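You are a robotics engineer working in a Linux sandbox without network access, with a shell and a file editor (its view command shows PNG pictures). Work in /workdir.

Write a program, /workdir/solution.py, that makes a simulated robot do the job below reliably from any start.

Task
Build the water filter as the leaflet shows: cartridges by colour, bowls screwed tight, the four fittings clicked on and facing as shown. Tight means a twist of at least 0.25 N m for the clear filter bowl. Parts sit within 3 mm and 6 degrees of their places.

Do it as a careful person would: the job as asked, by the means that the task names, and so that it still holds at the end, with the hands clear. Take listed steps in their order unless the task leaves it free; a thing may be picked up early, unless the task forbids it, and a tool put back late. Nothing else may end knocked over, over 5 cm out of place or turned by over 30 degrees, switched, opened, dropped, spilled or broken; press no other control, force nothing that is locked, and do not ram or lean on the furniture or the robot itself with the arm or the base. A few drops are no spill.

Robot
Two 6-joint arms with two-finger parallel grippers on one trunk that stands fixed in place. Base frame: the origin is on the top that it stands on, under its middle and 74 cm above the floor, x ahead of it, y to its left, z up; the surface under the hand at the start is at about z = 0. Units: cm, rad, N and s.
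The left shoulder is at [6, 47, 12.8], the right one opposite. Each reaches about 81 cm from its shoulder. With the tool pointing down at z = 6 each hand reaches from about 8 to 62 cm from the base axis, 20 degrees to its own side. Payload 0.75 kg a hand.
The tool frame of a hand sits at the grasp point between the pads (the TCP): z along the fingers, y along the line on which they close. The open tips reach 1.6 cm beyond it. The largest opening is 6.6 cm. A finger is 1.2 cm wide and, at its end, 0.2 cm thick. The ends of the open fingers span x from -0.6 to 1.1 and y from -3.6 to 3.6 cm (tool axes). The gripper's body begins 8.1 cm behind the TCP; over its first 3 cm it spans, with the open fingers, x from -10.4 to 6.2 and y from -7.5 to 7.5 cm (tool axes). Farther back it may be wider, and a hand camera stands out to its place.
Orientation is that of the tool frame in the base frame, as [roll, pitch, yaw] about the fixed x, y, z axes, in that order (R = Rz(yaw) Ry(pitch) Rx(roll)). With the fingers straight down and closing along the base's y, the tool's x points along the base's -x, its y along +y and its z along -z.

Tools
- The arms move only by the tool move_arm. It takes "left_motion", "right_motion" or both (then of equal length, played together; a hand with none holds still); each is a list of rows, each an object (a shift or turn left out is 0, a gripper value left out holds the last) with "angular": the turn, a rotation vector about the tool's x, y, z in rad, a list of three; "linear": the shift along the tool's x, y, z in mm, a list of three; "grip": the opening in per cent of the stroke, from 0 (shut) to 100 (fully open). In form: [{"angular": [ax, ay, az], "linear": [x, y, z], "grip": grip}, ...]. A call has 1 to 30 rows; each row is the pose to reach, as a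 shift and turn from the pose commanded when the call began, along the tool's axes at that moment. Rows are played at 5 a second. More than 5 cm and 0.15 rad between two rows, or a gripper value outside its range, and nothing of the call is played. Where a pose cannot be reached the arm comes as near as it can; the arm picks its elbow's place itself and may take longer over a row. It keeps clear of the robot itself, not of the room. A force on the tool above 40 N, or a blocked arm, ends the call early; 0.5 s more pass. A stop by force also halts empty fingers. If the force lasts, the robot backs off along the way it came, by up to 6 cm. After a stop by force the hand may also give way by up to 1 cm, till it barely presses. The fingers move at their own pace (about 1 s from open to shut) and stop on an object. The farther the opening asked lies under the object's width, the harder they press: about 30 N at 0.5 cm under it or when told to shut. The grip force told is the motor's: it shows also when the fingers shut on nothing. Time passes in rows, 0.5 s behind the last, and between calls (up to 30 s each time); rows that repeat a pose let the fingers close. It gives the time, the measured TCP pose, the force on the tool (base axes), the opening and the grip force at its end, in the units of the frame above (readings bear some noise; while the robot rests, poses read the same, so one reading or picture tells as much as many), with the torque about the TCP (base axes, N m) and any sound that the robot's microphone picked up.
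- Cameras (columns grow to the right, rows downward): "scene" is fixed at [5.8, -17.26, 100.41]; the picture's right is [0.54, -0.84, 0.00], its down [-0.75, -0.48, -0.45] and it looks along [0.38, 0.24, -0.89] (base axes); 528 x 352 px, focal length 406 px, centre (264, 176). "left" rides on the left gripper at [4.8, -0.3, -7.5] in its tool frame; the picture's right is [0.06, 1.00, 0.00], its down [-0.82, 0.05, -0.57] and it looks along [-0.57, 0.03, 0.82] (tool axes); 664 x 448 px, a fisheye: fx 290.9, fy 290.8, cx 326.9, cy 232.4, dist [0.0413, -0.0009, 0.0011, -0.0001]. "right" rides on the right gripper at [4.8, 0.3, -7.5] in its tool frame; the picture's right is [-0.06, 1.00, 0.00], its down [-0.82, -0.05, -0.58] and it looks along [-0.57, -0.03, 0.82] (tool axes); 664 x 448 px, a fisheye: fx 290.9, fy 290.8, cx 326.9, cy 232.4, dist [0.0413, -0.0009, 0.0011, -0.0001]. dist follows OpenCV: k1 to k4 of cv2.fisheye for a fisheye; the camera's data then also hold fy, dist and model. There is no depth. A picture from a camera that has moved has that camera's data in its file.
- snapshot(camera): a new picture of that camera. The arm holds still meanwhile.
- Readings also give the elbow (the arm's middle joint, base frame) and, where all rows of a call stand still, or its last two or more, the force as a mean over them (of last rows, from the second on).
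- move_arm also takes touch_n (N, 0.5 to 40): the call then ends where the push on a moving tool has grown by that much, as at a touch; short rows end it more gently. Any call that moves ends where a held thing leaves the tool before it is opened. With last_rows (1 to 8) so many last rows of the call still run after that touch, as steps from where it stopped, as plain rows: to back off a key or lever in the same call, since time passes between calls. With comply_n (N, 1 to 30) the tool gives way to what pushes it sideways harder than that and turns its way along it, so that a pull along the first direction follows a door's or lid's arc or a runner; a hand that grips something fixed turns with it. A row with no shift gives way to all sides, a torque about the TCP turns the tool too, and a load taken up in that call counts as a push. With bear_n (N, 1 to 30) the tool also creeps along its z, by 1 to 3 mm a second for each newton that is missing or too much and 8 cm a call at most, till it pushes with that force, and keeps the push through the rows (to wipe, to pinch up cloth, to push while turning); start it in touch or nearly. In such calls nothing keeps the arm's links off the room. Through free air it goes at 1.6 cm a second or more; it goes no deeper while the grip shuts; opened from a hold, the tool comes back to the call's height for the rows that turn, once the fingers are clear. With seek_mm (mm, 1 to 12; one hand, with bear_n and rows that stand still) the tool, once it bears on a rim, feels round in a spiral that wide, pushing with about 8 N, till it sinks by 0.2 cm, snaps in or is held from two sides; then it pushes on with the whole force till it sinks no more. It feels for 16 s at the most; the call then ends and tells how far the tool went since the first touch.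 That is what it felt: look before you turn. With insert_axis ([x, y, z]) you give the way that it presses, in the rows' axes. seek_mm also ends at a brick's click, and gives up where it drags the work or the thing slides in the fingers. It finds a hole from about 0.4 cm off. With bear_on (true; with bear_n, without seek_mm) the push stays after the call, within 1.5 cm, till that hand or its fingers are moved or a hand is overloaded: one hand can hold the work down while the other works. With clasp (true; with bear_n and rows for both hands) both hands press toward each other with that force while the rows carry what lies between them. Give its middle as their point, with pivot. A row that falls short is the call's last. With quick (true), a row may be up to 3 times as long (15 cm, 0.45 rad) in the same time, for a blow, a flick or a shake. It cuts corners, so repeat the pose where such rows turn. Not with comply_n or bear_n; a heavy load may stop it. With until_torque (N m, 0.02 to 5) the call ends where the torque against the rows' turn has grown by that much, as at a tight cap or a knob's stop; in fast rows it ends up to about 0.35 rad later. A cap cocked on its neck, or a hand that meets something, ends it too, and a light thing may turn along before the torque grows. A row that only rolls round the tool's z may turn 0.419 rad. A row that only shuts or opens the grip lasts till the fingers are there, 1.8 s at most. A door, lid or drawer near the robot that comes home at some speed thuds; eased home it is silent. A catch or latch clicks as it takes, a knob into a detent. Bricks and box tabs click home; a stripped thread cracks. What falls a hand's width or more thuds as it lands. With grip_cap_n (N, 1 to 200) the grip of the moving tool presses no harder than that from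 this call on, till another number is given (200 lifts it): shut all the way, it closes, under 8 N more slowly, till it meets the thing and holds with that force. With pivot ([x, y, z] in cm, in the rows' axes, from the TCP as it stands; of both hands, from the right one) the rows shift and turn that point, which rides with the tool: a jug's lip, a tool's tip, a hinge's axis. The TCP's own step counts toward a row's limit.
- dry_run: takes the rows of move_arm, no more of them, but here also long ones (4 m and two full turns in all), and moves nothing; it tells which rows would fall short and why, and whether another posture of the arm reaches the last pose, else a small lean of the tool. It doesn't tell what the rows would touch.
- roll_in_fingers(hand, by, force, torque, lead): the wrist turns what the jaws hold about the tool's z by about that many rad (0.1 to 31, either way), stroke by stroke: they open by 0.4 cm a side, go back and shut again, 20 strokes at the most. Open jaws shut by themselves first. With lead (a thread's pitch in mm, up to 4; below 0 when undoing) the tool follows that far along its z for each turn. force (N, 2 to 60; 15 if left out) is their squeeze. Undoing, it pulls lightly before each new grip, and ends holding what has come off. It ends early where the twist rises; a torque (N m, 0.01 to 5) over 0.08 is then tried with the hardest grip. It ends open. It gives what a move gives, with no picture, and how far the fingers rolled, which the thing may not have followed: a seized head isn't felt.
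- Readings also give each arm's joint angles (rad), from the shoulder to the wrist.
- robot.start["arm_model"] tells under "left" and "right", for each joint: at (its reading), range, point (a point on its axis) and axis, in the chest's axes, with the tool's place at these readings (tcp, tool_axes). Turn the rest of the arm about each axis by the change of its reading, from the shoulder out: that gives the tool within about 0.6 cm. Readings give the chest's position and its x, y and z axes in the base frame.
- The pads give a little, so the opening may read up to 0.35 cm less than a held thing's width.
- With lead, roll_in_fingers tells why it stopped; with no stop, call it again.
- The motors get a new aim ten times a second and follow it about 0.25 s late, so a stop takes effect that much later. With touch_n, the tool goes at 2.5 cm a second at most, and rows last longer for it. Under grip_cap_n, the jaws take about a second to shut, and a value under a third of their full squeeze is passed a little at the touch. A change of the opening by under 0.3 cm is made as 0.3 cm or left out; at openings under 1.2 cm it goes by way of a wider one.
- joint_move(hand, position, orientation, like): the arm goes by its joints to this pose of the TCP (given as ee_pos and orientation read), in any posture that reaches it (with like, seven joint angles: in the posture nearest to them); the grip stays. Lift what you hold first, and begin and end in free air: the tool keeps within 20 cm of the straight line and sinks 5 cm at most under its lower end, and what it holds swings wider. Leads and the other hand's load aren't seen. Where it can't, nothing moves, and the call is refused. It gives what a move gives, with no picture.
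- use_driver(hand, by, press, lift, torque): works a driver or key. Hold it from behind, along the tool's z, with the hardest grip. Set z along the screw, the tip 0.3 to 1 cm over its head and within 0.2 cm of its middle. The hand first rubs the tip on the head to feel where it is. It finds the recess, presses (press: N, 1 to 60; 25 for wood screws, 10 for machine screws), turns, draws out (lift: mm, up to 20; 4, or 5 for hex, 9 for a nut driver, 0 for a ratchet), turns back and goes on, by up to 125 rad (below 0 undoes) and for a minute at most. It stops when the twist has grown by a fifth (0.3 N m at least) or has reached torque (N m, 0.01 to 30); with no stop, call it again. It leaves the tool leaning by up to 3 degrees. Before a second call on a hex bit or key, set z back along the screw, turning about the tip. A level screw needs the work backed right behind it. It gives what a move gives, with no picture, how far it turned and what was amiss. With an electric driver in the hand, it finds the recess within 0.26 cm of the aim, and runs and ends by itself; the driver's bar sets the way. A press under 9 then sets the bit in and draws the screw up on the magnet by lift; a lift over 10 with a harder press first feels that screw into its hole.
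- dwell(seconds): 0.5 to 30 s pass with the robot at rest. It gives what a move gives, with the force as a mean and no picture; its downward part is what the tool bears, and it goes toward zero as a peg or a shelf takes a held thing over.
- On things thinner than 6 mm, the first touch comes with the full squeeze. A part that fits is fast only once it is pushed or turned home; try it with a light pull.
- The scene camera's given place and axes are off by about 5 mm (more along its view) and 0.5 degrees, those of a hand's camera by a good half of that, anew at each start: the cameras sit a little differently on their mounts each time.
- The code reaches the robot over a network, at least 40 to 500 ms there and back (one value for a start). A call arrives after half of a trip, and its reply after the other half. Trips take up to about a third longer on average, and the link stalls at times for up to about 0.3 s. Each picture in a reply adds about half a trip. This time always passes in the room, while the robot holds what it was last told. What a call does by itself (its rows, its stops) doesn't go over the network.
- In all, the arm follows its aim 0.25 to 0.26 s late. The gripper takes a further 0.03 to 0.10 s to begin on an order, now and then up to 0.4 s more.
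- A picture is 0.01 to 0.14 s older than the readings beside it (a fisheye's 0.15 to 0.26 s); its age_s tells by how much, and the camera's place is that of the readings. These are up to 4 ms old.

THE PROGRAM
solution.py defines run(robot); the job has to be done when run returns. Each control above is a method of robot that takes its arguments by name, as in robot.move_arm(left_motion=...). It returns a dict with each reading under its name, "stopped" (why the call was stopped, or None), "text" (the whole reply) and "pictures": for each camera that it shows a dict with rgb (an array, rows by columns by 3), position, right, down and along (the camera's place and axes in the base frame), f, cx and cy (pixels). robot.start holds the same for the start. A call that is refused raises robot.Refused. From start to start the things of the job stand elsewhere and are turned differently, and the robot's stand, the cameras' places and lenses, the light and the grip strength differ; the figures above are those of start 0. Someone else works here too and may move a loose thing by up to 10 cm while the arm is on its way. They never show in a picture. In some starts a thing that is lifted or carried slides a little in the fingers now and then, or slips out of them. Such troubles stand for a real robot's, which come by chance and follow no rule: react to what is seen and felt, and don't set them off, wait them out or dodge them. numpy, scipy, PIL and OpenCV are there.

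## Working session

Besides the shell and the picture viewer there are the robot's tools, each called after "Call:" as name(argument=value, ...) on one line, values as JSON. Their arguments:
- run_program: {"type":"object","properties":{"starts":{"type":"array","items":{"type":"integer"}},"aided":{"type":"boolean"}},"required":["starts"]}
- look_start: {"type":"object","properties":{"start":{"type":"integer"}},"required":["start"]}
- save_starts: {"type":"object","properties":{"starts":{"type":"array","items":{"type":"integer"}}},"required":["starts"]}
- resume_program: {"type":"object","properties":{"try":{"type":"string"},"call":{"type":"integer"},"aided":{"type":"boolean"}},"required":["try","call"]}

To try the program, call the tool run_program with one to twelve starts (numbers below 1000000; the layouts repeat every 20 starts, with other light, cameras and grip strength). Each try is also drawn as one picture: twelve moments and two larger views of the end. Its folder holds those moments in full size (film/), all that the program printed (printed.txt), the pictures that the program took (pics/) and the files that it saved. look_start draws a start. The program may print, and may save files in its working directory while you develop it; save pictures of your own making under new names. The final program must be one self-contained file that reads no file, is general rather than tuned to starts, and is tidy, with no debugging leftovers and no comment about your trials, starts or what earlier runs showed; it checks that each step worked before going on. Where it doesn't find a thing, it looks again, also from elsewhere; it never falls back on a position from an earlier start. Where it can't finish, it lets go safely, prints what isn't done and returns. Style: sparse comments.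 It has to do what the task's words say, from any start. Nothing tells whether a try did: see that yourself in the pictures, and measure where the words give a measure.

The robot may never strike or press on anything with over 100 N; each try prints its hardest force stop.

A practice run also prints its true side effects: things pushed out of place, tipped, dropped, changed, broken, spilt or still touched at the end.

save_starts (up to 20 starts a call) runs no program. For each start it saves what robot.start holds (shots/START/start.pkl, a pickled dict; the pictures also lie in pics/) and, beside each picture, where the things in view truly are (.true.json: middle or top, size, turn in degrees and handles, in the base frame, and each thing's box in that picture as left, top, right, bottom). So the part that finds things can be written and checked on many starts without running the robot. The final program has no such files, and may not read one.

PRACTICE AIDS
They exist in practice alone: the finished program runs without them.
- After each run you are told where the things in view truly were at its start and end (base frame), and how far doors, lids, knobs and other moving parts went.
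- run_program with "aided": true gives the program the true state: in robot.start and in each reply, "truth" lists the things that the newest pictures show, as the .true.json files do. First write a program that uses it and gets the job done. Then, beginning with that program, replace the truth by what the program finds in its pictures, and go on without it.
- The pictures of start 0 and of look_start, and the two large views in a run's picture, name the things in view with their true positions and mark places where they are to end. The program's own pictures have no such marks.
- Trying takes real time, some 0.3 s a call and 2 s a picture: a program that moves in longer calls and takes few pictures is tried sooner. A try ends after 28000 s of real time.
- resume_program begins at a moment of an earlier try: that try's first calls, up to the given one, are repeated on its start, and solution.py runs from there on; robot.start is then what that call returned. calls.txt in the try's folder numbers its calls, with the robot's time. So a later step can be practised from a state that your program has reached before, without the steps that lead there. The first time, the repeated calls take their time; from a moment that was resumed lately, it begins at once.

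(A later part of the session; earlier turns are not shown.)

Call:
run_program(starts=[20,21,22,23,24,25,26,27,28,29,30,31], aided=false)

```text
start 20: the program ran to its end; ended at 1504 s after 825 calls; force stops 0; side effects: none; picture: runs/039_start20/film.png
truly, at the start (base frame, cm): water filter base middle [40.4, -2.5, 3.3], turned -89.0 degrees; red seal ring middle [26.7, 30.7, 2.0], turned -89.0 degrees; yellow filter cartridge middle [43.3, 23.6, 4.9], turned -89.0 degrees; blue end plug middle [35.2, 30.9, 2.3], turned -89.0 degrees; red seal ring middle [26.8, 23.2, 2.0], turned -89.0 degrees; black filter cartridge middle [43.2, 31.1, 4.9], turned -89.0 degrees; blue end plug middle [35.3, 23.4, 2.3], turned -89.0 degrees; red seal ring middle [27.0, 15.7, 2.0], turned -89.0 degrees; green filter cartridge middle [43.5, 16.1, 4.9], turned -89.0 degrees; blue end plug middle [35.5, 15.9, 2.3], turned -89.0 degrees; clear filter bowl middle [43.8, -22.4, 5.8], turned -89.0 degrees; clear filter bowl middle [44.1, -32.4, 5.8], turned -89.0 degrees; clear filter bowl middle [35.1, -36.1, 5.8], turned -89.0 degrees; grey inlet elbow middle [27.2, 6.0, 2.6], turned -89.0 degrees; filter gauge middle [27.4, -3.8, 3.7], turned -89.0 degrees; red filter lever middle [27.7, -12.3, 2.5], turned -89.0 degrees
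truly, at the end (base frame, cm): water filter base middle [40.3, -2.5, 3.3], turned -89.0 degrees; red seal ring middle [42.5, 6.2, 3.8], turned -93.0 degrees; yellow filter cartridge middle [42.5, 6.2, 7.5], turned -106.0 degrees; blue end plug middle [42.5, 6.2, 11.6], turned -109.0 degrees; black filter cartridge middle [42.7, -2.4, 7.5], turned -120.0 degrees; blue end plug middle [42.7, -2.4, 11.6], turned -129.0 degrees; red seal ring middle [42.9, -10.9, 3.8], turned -155.0 degrees; green filter cartridge middle [42.9, -11.0, 7.5], turned -151.0 degrees; blue end plug middle [42.8, -10.9, 11.6], turned -149.0 degrees; clear filter bowl middle [42.5, 6.2, 8.8], turned 76.0 degrees; clear filter bowl middle [42.7, -2.4, 8.8], turned 121.0 degrees; clear filter bowl middle [42.9, -11.0, 8.8], turned 79.0 degrees; grey inlet elbow middle [35.6, 9.8, 5.2], turned -88.0 degrees; filter gauge middle [35.8, 1.7, 6.3], turned -86.0 degrees; red filter lever middle [34.8, -6.9, 5.1], turned -89.0 degrees; filter spout middle [33.8, -14.3, 9.2], turned -88.0 degrees

start 21: the program ran to its end; ended at 1445 s after 783 calls; force stops 0; side effects: none; picture: runs/039_start21/film.png
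truly, at the start (base frame, cm): water filter base middle [34.7, -2.5, 3.3], turned -93.0 degrees; red seal ring middle [23.5, 31.6, 2.0], turned -93.0 degrees; yellow filter cartridge middle [39.6, 23.3, 4.9], turned -93.0 degrees; blue end plug middle [32.0, 31.2, 2.3], turned -93.0 degrees; red seal ring middle [23.1, 24.2, 2.0], turned -93.0 degrees; black filter cartridge middle [40.0, 30.8, 4.9], turned -93.0 degrees; blue end plug middle [31.6, 23.7, 2.3], turned -93.0 degrees; red seal ring middle [22.7, 16.7, 2.0], turned -93.0 degrees; green filter cartridge middle [39.2, 15.8, 4.9], turned -93.0 degrees; blue end plug middle [31.2, 16.2, 2.3], turned -93.0 degrees; clear filter bowl middle [36.7, -22.6, 5.8], turned -93.0 degrees; clear filter bowl middle [36.2, -32.6, 5.8], turned -93.0 degrees; clear filter bowl middle [27.0, -35.6, 5.8], turned -93.0 degrees; grey inlet elbow middle [22.2, 7.0, 2.6], turned -93.0 degrees; filter gauge middle [21.7, -2.8, 3.7], turned -93.0 degrees; red filter lever middle [21.4, -11.3, 2.5], turned -93.0 degrees
truly, at the end (base frame, cm): water filter base middle [34.7, -2.4, 3.3], turned -93.0 degrees; red seal ring middle [37.5, 6.1, 3.8], turned -95.0 degrees; yellow filter cartridge middle [37.5, 6.1, 7.5], turned -90.0 degrees; blue end plug middle [37.5, 6.1, 11.6], turned -102.0 degrees; black filter cartridge middle [37.1, -2.5, 7.5], turned -135.0 degrees; blue end plug middle [37.0, -2.6, 11.6], turned -123.0 degrees; red seal ring middle [36.7, -11.1, 3.8], turned -146.0 degrees; green filter cartridge middle [36.7, -11.1, 7.5], turned -144.0 degrees; blue end plug middle [36.6, -11.0, 11.7], turned -146.0 degrees; clear filter bowl middle [37.5, 6.1, 8.8], turned 62.0 degrees; clear filter bowl middle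 [37.1, -2.5, 8.8], turned 107.0 degrees; clear filter bowl middle [36.7, -11.1, 8.8], turned 76.0 degrees; grey inlet elbow middle [30.9, 10.2, 5.2], turned -93.0 degrees; filter gauge middle [30.5, 2.1, 6.3], turned -93.0 degrees; red filter lever middle [28.9, -6.5, 5.1], turned -92.0 degrees; filter spout middle [27.3, -13.6, 9.2], turned -94.0 degrees

start 22: the program ran to its end; ended at 1494 s after 787 calls; force stops 0; side effects: none; picture: runs/039_start22/film.png
truly, at the start (base frame, cm): water filter base middle [39.8, -0.6, 3.3], turned -88.0 degrees; red seal ring middle [25.8, 32.6, 2.0], turned -88.0 degrees; yellow filter cartridge middle [42.5, 25.5, 4.9], turned -88.0 degrees; blue end plug middle [34.3, 32.8, 2.3], turned -88.0 degrees; red seal ring middle [26.0, 25.1, 2.0], turned -88.0 degrees; black filter cartridge middle [42.3, 33.0, 4.9], turned -88.0 degrees; blue end plug middle [34.5, 25.3, 2.3], turned -88.0 degrees; red seal ring middle [26.3, 17.6, 2.0], turned -88.0 degrees; green filter cartridge middle [42.7, 18.0, 4.9], turned -88.0 degrees; blue end plug middle [34.7, 17.8, 2.3], turned -88.0 degrees; clear filter bowl middle [43.3, -20.5, 5.8], turned -88.0 degrees; clear filter bowl middle [43.6, -30.5, 5.8], turned -88.0 degrees; clear filter bowl middle [34.7, -34.2, 5.8], turned -88.0 degrees; grey inlet elbow middle [26.5, 7.9, 2.6], turned -88.0 degrees; filter gauge middle [26.8, -1.9, 3.7], turned -88.0 degrees; red filter lever middle [27.1, -10.4, 2.5], turned -88.0 degrees
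truly, at the end (base frame, cm): water filter base middle [39.6, -0.7, 3.3], turned -89.0 degrees; red seal ring middle [41.9, 8.0, 3.8], turned -90.0 degrees; yellow filter cartridge middle [41.9, 8.0, 7.5], turned -97.0 degrees; blue end plug middle [41.9, 7.9, 11.6], turned -99.0 degrees; black filter cartridge middle [42.0, -0.6, 7.5], turned -118.0 degrees; blue end plug middle [42.0, -0.6, 11.6], turned -129.0 degrees; red seal ring middle [42.3, -9.2, 3.8], turned -136.0 degrees; green filter cartridge middle [42.2, -9.3, 7.5], turned -139.0 degrees; blue end plug middle [42.1, -9.3, 11.6], turned -139.0 degrees; clear filter bowl middle [41.8, 8.0, 8.8], turned 71.0 degrees; clear filter bowl middle [42.0, -0.6, 8.8], turned -169.0 degrees; clear filter bowl middle [42.2, -9.2, 8.8], turned 100.0 degrees; grey inlet elbow middle [35.0, 11.6, 5.2], turned -88.0 degrees; filter gauge middle [35.1, 3.5, 6.3], turned -89.0 degrees; red filter lever middle [34.1, -5.1, 5.1], turned -89.0 degrees; filter spout middle [33.0, -12.4, 9.2], turned -89.0 degrees
Trying again: the bowl left the fingers.

start 23: the program ran to its end; ended at 2234 s after 835 calls; force stops 12, the hardest at 65 N; side effects: none; picture: runs/039_start23/film.png
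truly, at the start (base frame, cm): water filter base middle [34.3, -3.6, 3.3], turned -90.0 degrees; red seal ring middle [21.4, 30.0, 2.0], turned -90.0 degrees; yellow filter cartridge middle [37.8, 22.4, 4.9], turned -90.0 degrees; blue end plug middle [29.9, 29.9, 2.3], turned -90.0 degrees; red seal ring middle [21.3, 22.5, 2.0], turned -90.0 degrees; black filter cartridge middle [37.9, 29.9, 4.9], turned -90.0 degrees; blue end plug middle [29.8, 22.4, 2.3], turned -90.0 degrees; red seal ring middle [21.3, 15.0, 2.0], turned -90.0 degrees; green filter cartridge middle [37.8, 14.9, 4.9], turned -90.0 degrees; blue end plug middle [29.8, 14.9, 2.3], turned -90.0 degrees; clear filter bowl middle [37.3, -23.6, 5.8], turned -90.0 degrees; clear filter bowl middle [37.3, -33.6, 5.8], turned -90.0 degrees; clear filter bowl middle [28.3, -37.1, 5.8], turned -90.0 degrees; grey inlet elbow middle [21.3, 5.3, 2.6], turned -90.0 degrees; filter gauge middle [21.3, -4.5, 3.7], turned -90.0 degrees; red filter lever middle [21.4, -13.0, 2.5], turned -90.0 degrees
truly, at the end (base frame, cm): water filter base middle [34.3, -3.6, 3.3], turned -90.0 degrees; yellow filter cartridge middle [36.7, 5.0, 7.5], turned -100.0 degrees; blue end plug middle [36.8, 5.0, 11.6], turned -100.0 degrees; red seal ring middle [36.7, -3.6, 3.8], turned -113.0 degrees; black filter cartridge middle [36.7, -3.5, 7.5], turned -131.0 degrees; blue end plug middle [36.7, -3.5, 11.6], turned -131.0 degrees; red seal ring middle [36.7, -12.2, 3.8], turned -142.0 degrees; green filter cartridge middle [36.7, -12.1, 7.5], turned -140.0 degrees; blue end plug middle [36.6, -12.1, 11.6], turned -140.0 degrees; clear filter bowl middle [36.7, 5.0, 8.8], turned 132.0 degrees; clear filter bowl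 middle [36.7, -3.6, 8.8], turned 80.0 degrees; clear filter bowl middle [28.3, -37.0, 5.8], turned -90.0 degrees; grey inlet elbow middle [21.3, 5.3, 2.6], turned -90.0 degrees; filter gauge middle [21.3, -4.5, 3.7], turned -90.0 degrees; red filter lever middle [21.4, -13.1, 2.5], turned -88.0 degrees; filter spout middle [22.4, -25.3, 6.4], turned -88.0 degrees
Trying again: the bowl is not where it was.
Trying again: the bowl left the fingers.
Trying again: the right arm was stopped on its way.
Trying again: the right arm was stopped on its way.
Trying again: the right arm was stopped on its way.
Trying again: the right hand met something.
Trying again: the right hand met something.
Trying again: the right arm was stopped on its way.
Trying again: the right arm was stopped on its way.
Trying again: the right hand met something.
Trying again: the right hand met something.
Trying again: the right arm was stopped on its way.
Trying again: the right hand met something.
Trying again: the bowl left the fingers.
Trying again: the bowl is not seen in the hand.
Trying again: the bowl is not where it was.
Stopped: the bowl could not be fitted.
Not done: the bowl on socket 2.
Not done: the bowl on socket 3.
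Not done: the gauge on its pin.
Not done: the inlet elbow on its pin.
Not done: the lever on its pin.
Not done: the spout on its pin.

start 24: the program ran to its end; ended at 1503 s after 775 calls; force stops 0; side effects: none; picture: runs/039_start24/film.png
truly, at the start (base frame, cm): water filter base middle [39.9, 0.3, 3.3], turned -92.0 degrees; red seal ring middle [28.1, 34.2, 2.0], turned -92.0 degrees; yellow filter cartridge middle [44.3, 26.1, 4.9], turned -92.0 degrees; blue end plug middle [36.6, 33.9, 2.3], turned -92.0 degrees; red seal ring middle [27.8, 26.7, 2.0], turned -92.0 degrees; black filter cartridge middle [44.6, 33.6, 4.9], turned -92.0 degrees; blue end plug middle [36.3, 26.4, 2.3], turned -92.0 degrees; red seal ring middle [27.5, 19.2, 2.0], turned -92.0 degrees; green filter cartridge middle [44.0, 18.6, 4.9], turned -92.0 degrees; blue end plug middle [36.0, 18.9, 2.3], turned -92.0 degrees; clear filter bowl middle [42.2, -19.8, 5.8], turned -92.0 degrees; clear filter bowl middle [41.9, -29.8, 5.8], turned -92.0 degrees; clear filter bowl middle [32.7, -33.0, 5.8], turned -92.0 degrees; grey inlet elbow middle [27.2, 9.5, 2.6], turned -92.0 degrees; filter gauge middle [26.9, -0.3, 3.7], turned -92.0 degrees; red filter lever middle [26.7, -8.8, 2.5], turned -92.0 degrees
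truly, at the end (base frame, cm): water filter base middle [39.9, 0.3, 3.3], turned -92.0 degrees; red seal ring middle [42.7, 8.8, 3.8], turned -95.0 degrees; yellow filter cartridge middle [42.6, 8.8, 7.5], turned -103.0 degrees; blue end plug middle [42.6, 8.8, 11.6], turned -103.0 degrees; black filter cartridge middle [42.3, 0.2, 7.5], turned -122.0 degrees; blue end plug middle [42.2, 0.3, 11.7], turned -122.0 degrees; red seal ring middle [41.9, -8.5, 3.8], turned -135.0 degrees; green filter cartridge middle [41.9, -8.4, 7.5], turned -142.0 degrees; blue end plug middle [41.9, -8.3, 11.6], turned -142.0 degrees; clear filter bowl middle [42.6, 8.8, 8.8], turned 93.0 degrees; clear filter bowl middle [42.3, 0.2, 8.8], turned 121.0 degrees; clear filter bowl middle [42.0, -8.4, 8.8], turned 113.0 degrees; grey inlet elbow middle [36.0, 12.8, 5.2], turned -92.0 degrees; filter gauge middle [35.7, 4.8, 6.3], turned -92.0 degrees; red filter lever middle [34.1, -3.8, 5.1], turned -93.0 degrees; filter spout middle [32.6, -10.9, 9.2], turned -95.0 degrees

start 25: the program ran to its end; ended at 1496 s after 730 calls; force stops 0; side effects: none; picture: runs/039_start25/film.png
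truly, at the start (base frame, cm): water filter base middle [35.9, -3.4, 3.3], turned -89.0 degrees; red seal ring middle [22.0, 29.7, 2.0], turned -89.0 degrees; yellow filter cartridge middle [38.7, 22.6, 4.9], turned -89.0 degrees; blue end plug middle [30.5, 29.9, 2.3], turned -89.0 degrees; red seal ring middle [22.2, 22.2, 2.0], turned -89.0 degrees; black filter cartridge middle [38.5, 30.1, 4.9], turned -89.0 degrees; blue end plug middle [30.7, 22.4, 2.3], turned -89.0 degrees; red seal ring middle [22.4, 14.7, 2.0], turned -89.0 degrees; green filter cartridge middle [38.9, 15.1, 4.9], turned -89.0 degrees; blue end plug middle [30.9, 14.9, 2.3], turned -89.0 degrees; clear filter bowl middle [39.4, -23.4, 5.8], turned -89.0 degrees; clear filter bowl middle [39.6, -33.4, 5.8], turned -89.0 degrees; clear filter bowl middle [30.7, -37.1, 5.8], turned -89.0 degrees; grey inlet elbow middle [22.7, 5.0, 2.6], turned -89.0 degrees; filter gauge middle [22.9, -4.8, 3.7], turned -89.0 degrees; red filter lever middle [23.2, -13.3, 2.5], turned -89.0 degrees
truly, at the end (base frame, cm): water filter base middle [35.9, -3.4, 3.3], turned -89.0 degrees; red seal ring middle [38.1, 5.2, 3.8], turned -93.0 degrees; yellow filter cartridge middle [38.1, 5.3, 7.5], turned -98.0 degrees; blue end plug middle [38.1, 5.2, 11.6], turned -96.0 degrees; black filter cartridge middle [38.2, -3.3, 7.5], turned -128.0 degrees; blue end plug middle [38.2, -3.2, 11.6], turned -139.0 degrees; red seal ring middle [38.5, -12.0, 3.8], turned -140.0 degrees; green filter cartridge middle [38.5, -11.9, 7.5], turned -138.0 degrees; blue end plug middle [38.4, -11.9, 11.6], turned -124.0 degrees; clear filter bowl middle [38.1, 5.2, 8.8], turned 135.0 degrees; clear filter bowl middle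 [38.3, -3.3, 8.8], turned 126.0 degrees; clear filter bowl middle [38.5, -11.9, 8.8], turned 95.0 degrees; grey inlet elbow middle [31.2, 8.9, 5.2], turned -89.0 degrees; filter gauge middle [31.4, 0.8, 6.3], turned -88.0 degrees; red filter lever middle [30.4, -7.9, 5.1], turned -87.0 degrees; filter spout middle [29.3, -15.2, 9.2], turned -88.0 degrees

start 26: the program ran to its end; ended at 1824 s after 849 calls; force stops 0; side effects: none; picture: runs/039_start26/film.png
truly, at the start (base frame, cm): water filter base middle [39.8, -0.4, 3.3], turned -91.0 degrees; red seal ring middle [27.7, 33.5, 2.0], turned -91.0 degrees; yellow filter cartridge middle [44.0, 25.5, 4.9], turned -91.0 degrees; blue end plug middle [36.2, 33.2, 2.3], turned -91.0 degrees; red seal ring middle [27.5, 26.0, 2.0], turned -91.0 degrees; black filter cartridge middle [44.2, 33.0, 4.9], turned -91.0 degrees; blue end plug middle [36.0, 25.7, 2.3], turned -91.0 degrees; red seal ring middle [27.3, 18.5, 2.0], turned -91.0 degrees; green filter cartridge middle [43.8, 18.0, 4.9], turned -91.0 degrees; blue end plug middle [35.8, 18.2, 2.3], turned -91.0 degrees; clear filter bowl middle [42.3, -20.4, 5.8], turned -91.0 degrees; clear filter bowl middle [42.1, -30.4, 5.8], turned -91.0 degrees; clear filter bowl middle [33.0, -33.7, 5.8], turned -91.0 degrees; grey inlet elbow middle [27.1, 8.8, 2.6], turned -91.0 degrees; filter gauge middle [26.8, -1.0, 3.7], turned -91.0 degrees; red filter lever middle [26.7, -9.5, 2.5], turned -91.0 degrees
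truly, at the end (base frame, cm): water filter base middle [39.8, -0.4, 3.3], turned -91.0 degrees; red seal ring middle [42.4, 8.2, 3.8], turned -94.0 degrees; yellow filter cartridge middle [42.4, 8.2, 7.5], turned -89.0 degrees; blue end plug middle [42.5, 8.2, 11.6], turned -101.0 degrees; black filter cartridge middle [42.2, -0.4, 7.5], turned -123.0 degrees; blue end plug middle [42.2, -0.3, 11.6], turned -130.0 degrees; red seal ring middle [41.9, -9.1, 3.8], turned -137.0 degrees; green filter cartridge middle [42.0, -9.0, 7.5], turned -131.0 degrees; blue end plug middle [42.0, -8.9, 11.6], turned -131.0 degrees; clear filter bowl middle [42.4, 8.2, 8.8], turned 82.0 degrees; clear filter bowl middle [42.2, -0.4, 8.8], turned 109.0 degrees; clear filter bowl middle [42.0, -9.0, 8.8], turned 114.0 degrees; grey inlet elbow middle [35.7, 12.2, 5.2], turned -92.0 degrees; filter gauge middle [35.5, 4.1, 6.3], turned -92.0 degrees; red filter lever middle [34.1, -4.5, 5.1], turned -93.0 degrees; filter spout middle [32.7, -11.6, 9.2], turned -95.0 degrees
Trying again: the bowl left the fingers.

start 27: the program ran to its end; ended at 1413 s after 720 calls; force stops 0; side effects: none; picture: runs/039_start27/film.png
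truly, at the start (base frame, cm): water filter base middle [34.7, -3.4, 3.3], turned -88.0 degrees; red seal ring middle [20.8, 29.7, 2.0], turned -88.0 degrees; yellow filter cartridge middle [37.5, 22.7, 4.9], turned -88.0 degrees; blue end plug middle [29.3, 29.9, 2.3], turned -88.0 degrees; red seal ring middle [21.0, 22.2, 2.0], turned -88.0 degrees; black filter cartridge middle [37.3, 30.2, 4.9], turned -88.0 degrees; blue end plug middle [29.5, 22.4, 2.3], turned -88.0 degrees; red seal ring middle [21.2, 14.7, 2.0], turned -88.0 degrees; green filter cartridge middle [37.7, 15.2, 4.9], turned -88.0 degrees; blue end plug middle [29.7, 14.9, 2.3], turned -88.0 degrees; clear filter bowl middle [38.3, -23.3, 5.8], turned -88.0 degrees; clear filter bowl middle [38.6, -33.3, 5.8], turned -88.0 degrees; clear filter bowl middle [29.7, -37.1, 5.8], turned -88.0 degrees; grey inlet elbow middle [21.5, 5.0, 2.6], turned -88.0 degrees; filter gauge middle [21.8, -4.8, 3.7], turned -88.0 degrees; red filter lever middle [22.1, -13.3, 2.5], turned -88.0 degrees
truly, at the end (base frame, cm): water filter base middle [34.8, -3.5, 3.3], turned -89.0 degrees; red seal ring middle [36.9, 5.2, 3.8], turned -91.0 degrees; yellow filter cartridge middle [37.0, 5.2, 7.5], turned -99.0 degrees; blue end plug middle [37.0, 5.2, 11.6], turned -109.0 degrees; black filter cartridge middle [37.1, -3.4, 7.5], turned -121.0 degrees; blue end plug middle [37.1, -3.4, 11.6], turned -128.0 degrees; red seal ring middle [37.3, -12.0, 3.8], turned -141.0 degrees; green filter cartridge middle [37.4, -12.0, 7.5], turned -140.0 degrees; blue end plug middle [37.4, -12.0, 11.6], turned -124.0 degrees; clear filter bowl middle [37.0, 5.2, 8.8], turned 120.0 degrees; clear filter bowl middle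 [37.2, -3.4, 8.8], turned 126.0 degrees; clear filter bowl middle [37.4, -12.0, 8.8], turned 95.0 degrees; grey inlet elbow middle [30.1, 8.8, 5.2], turned -89.0 degrees; filter gauge middle [30.3, 0.7, 6.3], turned -89.0 degrees; red filter lever middle [29.3, -7.9, 5.1], turned -88.0 degrees; filter spout middle [28.2, -15.1, 9.2], turned -92.0 degrees

start 28: the program ran to its end; ended at 1629 s after 737 calls; force stops 0; side effects: none; picture: runs/039_start28/film.png
truly, at the start (base frame, cm): water filter base middle [35.0, -4.5, 3.3], turned -88.0 degrees; red seal ring middle [21.1, 28.6, 2.0], turned -88.0 degrees; yellow filter cartridge middle [37.8, 21.6, 4.9], turned -88.0 degrees; blue end plug middle [29.6, 28.9, 2.3], turned -88.0 degrees; red seal ring middle [21.3, 21.1, 2.0], turned -88.0 degrees; black filter cartridge middle [37.6, 29.1, 4.9], turned -88.0 degrees; blue end plug middle [29.8, 21.4, 2.3], turned -88.0 degrees; red seal ring middle [21.5, 13.6, 2.0], turned -88.0 degrees; green filter cartridge middle [38.0, 14.1, 4.9], turned -88.0 degrees; blue end plug middle [30.0, 13.9, 2.3], turned -88.0 degrees; clear filter bowl middle [38.6, -24.4, 5.8], turned -88.0 degrees; clear filter bowl middle [38.8, -34.4, 5.8], turned -88.0 degrees; clear filter bowl middle [29.9, -38.2, 5.8], turned -88.0 degrees; grey inlet elbow middle [21.8, 3.9, 2.6], turned -88.0 degrees; filter gauge middle [22.1, -5.9, 3.7], turned -88.0 degrees; red filter lever middle [22.4, -14.4, 2.5], turned -88.0 degrees
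truly, at the end (base frame, cm): water filter base middle [35.0, -4.5, 3.3], turned -88.0 degrees; red seal ring middle [37.2, 4.1, 3.8], turned -89.0 degrees; yellow filter cartridge middle [37.1, 4.1, 7.5], turned -100.0 degrees; blue end plug middle [37.1, 4.1, 11.6], turned -109.0 degrees; black filter cartridge middle [37.3, -4.5, 7.5], turned -137.0 degrees; blue end plug middle [37.3, -4.4, 11.6], turned -129.0 degrees; red seal ring middle [37.7, -13.0, 3.8], turned -155.0 degrees; green filter cartridge middle [37.5, -13.1, 7.5], turned -149.0 degrees; blue end plug middle [37.6, -13.1, 11.6], turned -138.0 degrees; clear filter bowl middle [37.1, 4.1, 8.8], turned 137.0 degrees; clear filter bowl middle [37.4, -4.5, 8.8], turned 104.0 degrees; clear filter bowl middle [37.6, -13.1, 8.8], turned 95.0 degrees; grey inlet elbow middle [30.2, 7.7, 5.2], turned -89.0 degrees; filter gauge middle [30.5, -0.4, 6.3], turned -88.0 degrees; red filter lever middle [29.5, -9.0, 5.1], turned -88.0 degrees; filter spout middle [28.4, -16.2, 9.2], turned -91.0 degrees

start 29: the program ran to its end; ended at 2683 s after 1252 calls; force stops 2, the hardest at 42 N; side effects: none; picture: runs/039_start29/film.png
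truly, at the start (base frame, cm): water filter base middle [31.4, 0.5, 3.3], turned -89.0 degrees; red seal ring middle [18.1, 33.8, 2.0], turned -89.0 degrees; yellow filter cartridge middle [34.6, 26.5, 4.9], turned -89.0 degrees; blue end plug middle [26.6, 33.9, 2.3], turned -89.0 degrees; red seal ring middle [18.1, 26.3, 2.0], turned -89.0 degrees; black filter cartridge middle [34.6, 34.0, 4.9], turned -89.0 degrees; blue end plug middle [26.6, 26.4, 2.3], turned -89.0 degrees; red seal ring middle [18.2, 18.8, 2.0], turned -89.0 degrees; green filter cartridge middle [34.7, 19.0, 4.9], turned -89.0 degrees; blue end plug middle [26.7, 18.9, 2.3], turned -89.0 degrees; clear filter bowl middle [34.6, -19.5, 5.8], turned -89.0 degrees; clear filter bowl middle [34.8, -29.5, 5.8], turned -89.0 degrees; clear filter bowl middle [25.8, -33.1, 5.8], turned -89.0 degrees; grey inlet elbow middle [18.3, 9.1, 2.6], turned -89.0 degrees; filter gauge middle [18.4, -0.7, 3.7], turned -89.0 degrees; red filter lever middle [18.6, -9.2, 2.5], turned -89.0 degrees
truly, at the end (base frame, cm): water filter base middle [27.4, -2.1, 3.7], turned -97.0 degrees; red seal ring middle [31.0, 6.2, 4.0], turned 102.0 degrees; yellow filter cartridge middle [31.2, 6.0, 7.8], turned -102.0 degrees; blue end plug middle [31.6, 5.7, 11.9], turned -103.0 degrees; black filter cartridge middle [30.1, -2.4, 7.7], turned -117.0 degrees; blue end plug middle [30.4, -2.5, 11.8], turned -137.0 degrees; red seal ring middle [28.7, -10.9, 4.0], turned -138.0 degrees; green filter cartridge middle [29.0, -10.9, 7.7], turned -149.0 degrees; blue end plug middle [29.4, -11.0, 11.8], turned -147.0 degrees; clear filter bowl middle [31.3, 6.1, 9.0], turned 99.0 degrees; clear filter bowl middle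 [30.2, -2.4, 9.0], turned 102.0 degrees; clear filter bowl middle [29.1, -11.0, 9.0], turned 72.0 degrees; grey inlet elbow middle [24.8, 10.8, 6.0], turned -98.0 degrees; filter gauge middle [23.8, 2.7, 7.1], turned -97.0 degrees; red filter lever middle [21.5, -5.7, 6.0], turned -97.0 degrees; filter spout middle [16.4, -16.7, 1.3], turned -61.0 degrees
Trying again: the spout would not line up.
Trying again: the spout is not where it was.
Trying again: the spout is not where it was.
Trying again: the spout is not where it was.
Trying again: the spout is not where it was.
Trying again: the spout is not where it was.
Trying again: the spout is not where it was.
Trying again: the spout is not where it was.
Trying again: the spout is not where it was.
Trying again: the spout is not where it was.
Trying again: the spout is not seen in the hand.
Trying again: the spout is not seen in the hand.
Trying again: the spout is not seen in the hand.
Trying again: the right hand met something.
Trying again: the spout is not where it was.
Trying again: the spout is not seen in the hand.
Trying again: the spout is not seen in the hand.
Trying again: the spout is not seen in the hand.
Trying again: the spout is not where it was.
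Stopped: the spout could not be fitted.
Not done: the spout on its pin.

start 30: the program ran to its end; ended at 1500 s after 799 calls; force stops 0; side effects: none; picture: runs/039_start30/film.png
truly, at the start (base frame, cm): water filter base middle [39.5, 1.4, 3.3], turned -91.0 degrees; red seal ring middle [27.2, 35.2, 2.0], turned -91.0 degrees; yellow filter cartridge middle [43.6, 27.3, 4.9], turned -91.0 degrees; blue end plug middle [35.7, 35.0, 2.3], turned -91.0 degrees; red seal ring middle [27.1, 27.7, 2.0], turned -91.0 degrees; black filter cartridge middle [43.7, 34.8, 4.9], turned -91.0 degrees; blue end plug middle [35.6, 27.5, 2.3], turned -91.0 degrees; red seal ring middle [26.9, 20.2, 2.0], turned -91.0 degrees; green filter cartridge middle [43.4, 19.8, 4.9], turned -91.0 degrees; blue end plug middle [35.4, 20.0, 2.3], turned -91.0 degrees; clear filter bowl middle [42.1, -18.6, 5.8], turned -91.0 degrees; clear filter bowl middle [41.9, -28.6, 5.8], turned -91.0 degrees; clear filter bowl middle [32.8, -31.9, 5.8], turned -91.0 degrees; grey inlet elbow middle [26.7, 10.5, 2.6], turned -91.0 degrees; filter gauge middle [26.5, 0.7, 3.7], turned -91.0 degrees; red filter lever middle [26.4, -7.8, 2.5], turned -91.0 degrees
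truly, at the end (base frame, cm): water filter base middle [39.6, 1.5, 3.3], turned -91.0 degrees; red seal ring middle [42.2, 10.0, 3.8], turned -94.0 degrees; yellow filter cartridge middle [42.2, 10.0, 7.5], turned -99.0 degrees; blue end plug middle [42.1, 10.0, 11.8], turned -91.0 degrees; black filter cartridge middle [42.0, 1.4, 7.5], turned -128.0 degrees; blue end plug middle [42.0, 1.4, 11.6], turned -121.0 degrees; red seal ring middle [41.8, -7.1, 3.8], turned -124.0 degrees; green filter cartridge middle [41.8, -7.2, 7.5], turned -143.0 degrees; blue end plug middle [41.7, -7.1, 11.7], turned -134.0 degrees; clear filter bowl middle [42.2, 10.0, 8.8], turned 86.0 degrees; clear filter bowl middle [42.0, 1.4, 8.8], turned 120.0 degrees; clear filter bowl middle [41.8, -7.2, 8.8], turned 97.0 degrees; grey inlet elbow middle [35.5, 14.0, 5.2], turned -93.0 degrees; filter gauge middle [35.3, 5.9, 6.3], turned -92.0 degrees; red filter lever middle [33.9, -2.8, 5.1], turned -88.0 degrees; filter spout middle [32.5, -10.0, 9.2], turned -91.0 degrees
Trying again: the bowl is not where it was.

start 31: the program ran to its end; ended at 1456 s after 773 calls; force stops 0; side effects: none; picture: runs/039_start31/film.png
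truly, at the start (base frame, cm): water filter base middle [39.4, -2.5, 3.3], turned -88.0 degrees; red seal ring middle [25.5, 30.6, 2.0], turned -88.0 degrees; yellow filter cartridge middle [42.2, 23.6, 4.9], turned -88.0 degrees; blue end plug middle [34.0, 30.9, 2.3], turned -88.0 degrees; red seal ring middle [25.7, 23.1, 2.0], turned -88.0 degrees; black filter cartridge middle [42.0, 31.1, 4.9], turned -88.0 degrees; blue end plug middle [34.2, 23.4, 2.3], turned -88.0 degrees; red seal ring middle [25.9, 15.6, 2.0], turned -88.0 degrees; green filter cartridge middle [42.4, 16.1, 4.9], turned -88.0 degrees; blue end plug middle [34.4, 15.9, 2.3], turned -88.0 degrees; clear filter bowl middle [43.0, -22.4, 5.8], turned -88.0 degrees; clear filter bowl middle [43.2, -32.4, 5.8], turned -88.0 degrees; clear filter bowl middle [34.3, -36.2, 5.8], turned -88.0 degrees; grey inlet elbow middle [26.2, 5.9, 2.6], turned -88.0 degrees; filter gauge middle [26.4, -3.9, 3.7], turned -88.0 degrees; red filter lever middle [26.8, -12.4, 2.5], turned -88.0 degrees
truly, at the end (base frame, cm): water filter base middle [39.3, -2.4, 3.3], turned -88.0 degrees; red seal ring middle [41.4, 6.3, 3.8], turned -90.0 degrees; yellow filter cartridge middle [41.3, 6.3, 7.5], turned -96.0 degrees; blue end plug middle [41.4, 6.3, 11.6], turned -108.0 degrees; black filter cartridge middle [41.7, -2.3, 7.5], turned -128.0 degrees; blue end plug middle [41.6, -2.3, 11.6], turned -134.0 degrees; red seal ring middle [42.0, -11.0, 3.8], turned -152.0 degrees; green filter cartridge middle [42.0, -10.9, 7.5], turned -139.0 degrees; blue end plug middle [42.0, -10.9, 11.7], turned -147.0 degrees; clear filter bowl middle [41.3, 6.3, 8.8], turned 67.0 degrees; clear filter bowl middle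 [41.7, -2.3, 8.8], turned 122.0 degrees; clear filter bowl middle [42.0, -10.9, 8.8], turned 107.0 degrees; grey inlet elbow middle [34.4, 9.8, 5.2], turned -88.0 degrees; filter gauge middle [34.7, 1.7, 6.3], turned -88.0 degrees; red filter lever middle [33.8, -6.9, 5.1], turned -87.0 degrees; filter spout middle [32.9, -14.2, 9.2], turned -90.0 degrees
Trying again: the bowl left the fingers.
```

```bash
cd /workdir; ls; ls runs | tail -30; wc -l src/*
```

```text
dev
pics
runs
shots
solution.py
src
start0
v
035_start6
035_start7
035_start8
035_start9
036_start11
037_start11
038_start0
038_start1
038_start10
038_start11
038_start12
038_start2
038_start3
038_start4
038_start5
038_start6
038_start7
038_start8
039_start20
039_start21
039_start22
039_start23
039_start24
039_start25
039_start26
039_start27
039_start28
039_start29
039_start30
039_start31
   83 src/a_geom.py
  341 src/b_vision.py
  169 src/c_parts.py
   68 src/d_chain.py
  221 src/e_arm.py
  230 src/f_bench.py
  155 src/g_job.py
  156 src/h_hands.py
  236 src/i_job.py
 1659 total
```

```bash
cd /workdir; ls runs/039_start23 | head -30; cat runs/039_start23/printed.txt; echo; cat runs/039_start29/printed.txt; wc -l runs/039_start23/calls.txt runs/039_start29/calls.txt
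```

```text
calls.txt
film
film.png
pics
printed.txt
solution.py
Trying again: the bowl is not where it was.
Trying again: the bowl left the fingers.
Trying again: the right arm was stopped on its way.
Trying again: the right arm was stopped on its way.
Trying again: the right arm was stopped on its way.
Trying again: the right hand met something.
Trying again: the right hand met something.
Trying again: the right arm was stopped on its way.
Trying again: the right arm was stopped on its way.
Trying again: the right hand met something.
Trying again: the right hand met something.
Trying again: the right arm was stopped on its way.
Trying again: the right hand met something.
Trying again: the bowl left the fingers.
Trying again: the bowl is not seen in the hand.
Trying again: the bowl is not where it was.
Stopped: the bowl could not be fitted.
Not done: the bowl on socket 2.
Not done: the bowl on socket 3.
Not done: the gauge on its pin.
Not done: the inlet elbow on its pin.
Not done: the lever on its pin.
Not done: the spout on its pin.

Trying again: the spout would not line up.
Trying again: the spout is not where it was.
Trying again: the spout is not where it was.
Trying again: the spout is not where it was.
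Trying again: the spout is not where it was.
Trying again: the spout is not where it was.
Trying again: the spout is not where it was.
Trying again: the spout is not where it was.
Trying again: the spout is not where it was.
Trying again: the spout is not where it was.
Trying again: the spout is not seen in the hand.
Trying again: the spout is not seen in the hand.
Trying again: the spout is not seen in the hand.
Trying again: the right hand met something.
Trying again: the spout is not where it was.
Trying again: the spout is not seen in the hand.
Trying again: the spout is not seen in the hand.
Trying again: the spout is not seen in the hand.
Trying again: the spout is not where it was.
Stopped: the spout could not be fitted.
Not done: the spout on its pin.
  835 runs/039_start23/calls.txt
 1252 runs/039_start29/calls.txt
 2087 total
```

```bash
cd /workdir; for d in runs/039_start*; do echo $d $(stat -c '%y' $d/solution.py | cut -c1-19) $(stat -c '%y' $d/film.png | cut -c1-19) $(wc -l < $d/calls.txt) $(tail -1 $d/calls.txt | cut -c1-60); done; stat -c '%y' solution.py v/src_039; nproc; free -g | head -2
```

```text
runs/039_start20 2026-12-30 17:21:26 1970-01-01 00:00:00 825 825 1503.9 s move_arm
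runs/039_start21 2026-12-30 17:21:25 1970-01-01 00:00:00 783 783 1445.3 s move_arm
runs/039_start22 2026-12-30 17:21:55 1970-01-01 00:00:00 787 787 1494.0 s move_arm
runs/039_start23 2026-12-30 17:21:26 1970-01-01 00:00:00 835 835 2234.0 s move_arm
runs/039_start24 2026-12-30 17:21:57 1970-01-01 00:00:00 775 775 1502.8 s move_arm
runs/039_start25 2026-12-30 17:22:24 1970-01-01 00:00:00 730 730 1495.7 s move_arm
runs/039_start26 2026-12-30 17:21:57 1970-01-01 00:00:00 849 849 1823.8 s move_arm
runs/039_start27 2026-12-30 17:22:24 1970-01-01 00:00:00 720 720 1413.2 s move_arm
runs/039_start28 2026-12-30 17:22:25 1970-01-01 00:00:00 737 737 1629.0 s move_arm
runs/039_start29 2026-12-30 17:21:25 1970-01-01 00:00:00 1252 1252 2682.9 s move_arm
runs/039_start30 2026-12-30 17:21:56 1970-01-01 00:00:00 799 799 1499.9 s move_arm
runs/039_start31 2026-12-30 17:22:22 1970-01-01 00:00:00 773 773 1455.7 s move_arm
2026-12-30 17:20:29.779681921 +0000
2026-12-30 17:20:29.755267633 +0000
2
               total        used        free      shared  buff/cache   available
Mem:               3           0           3           0           0           3
```

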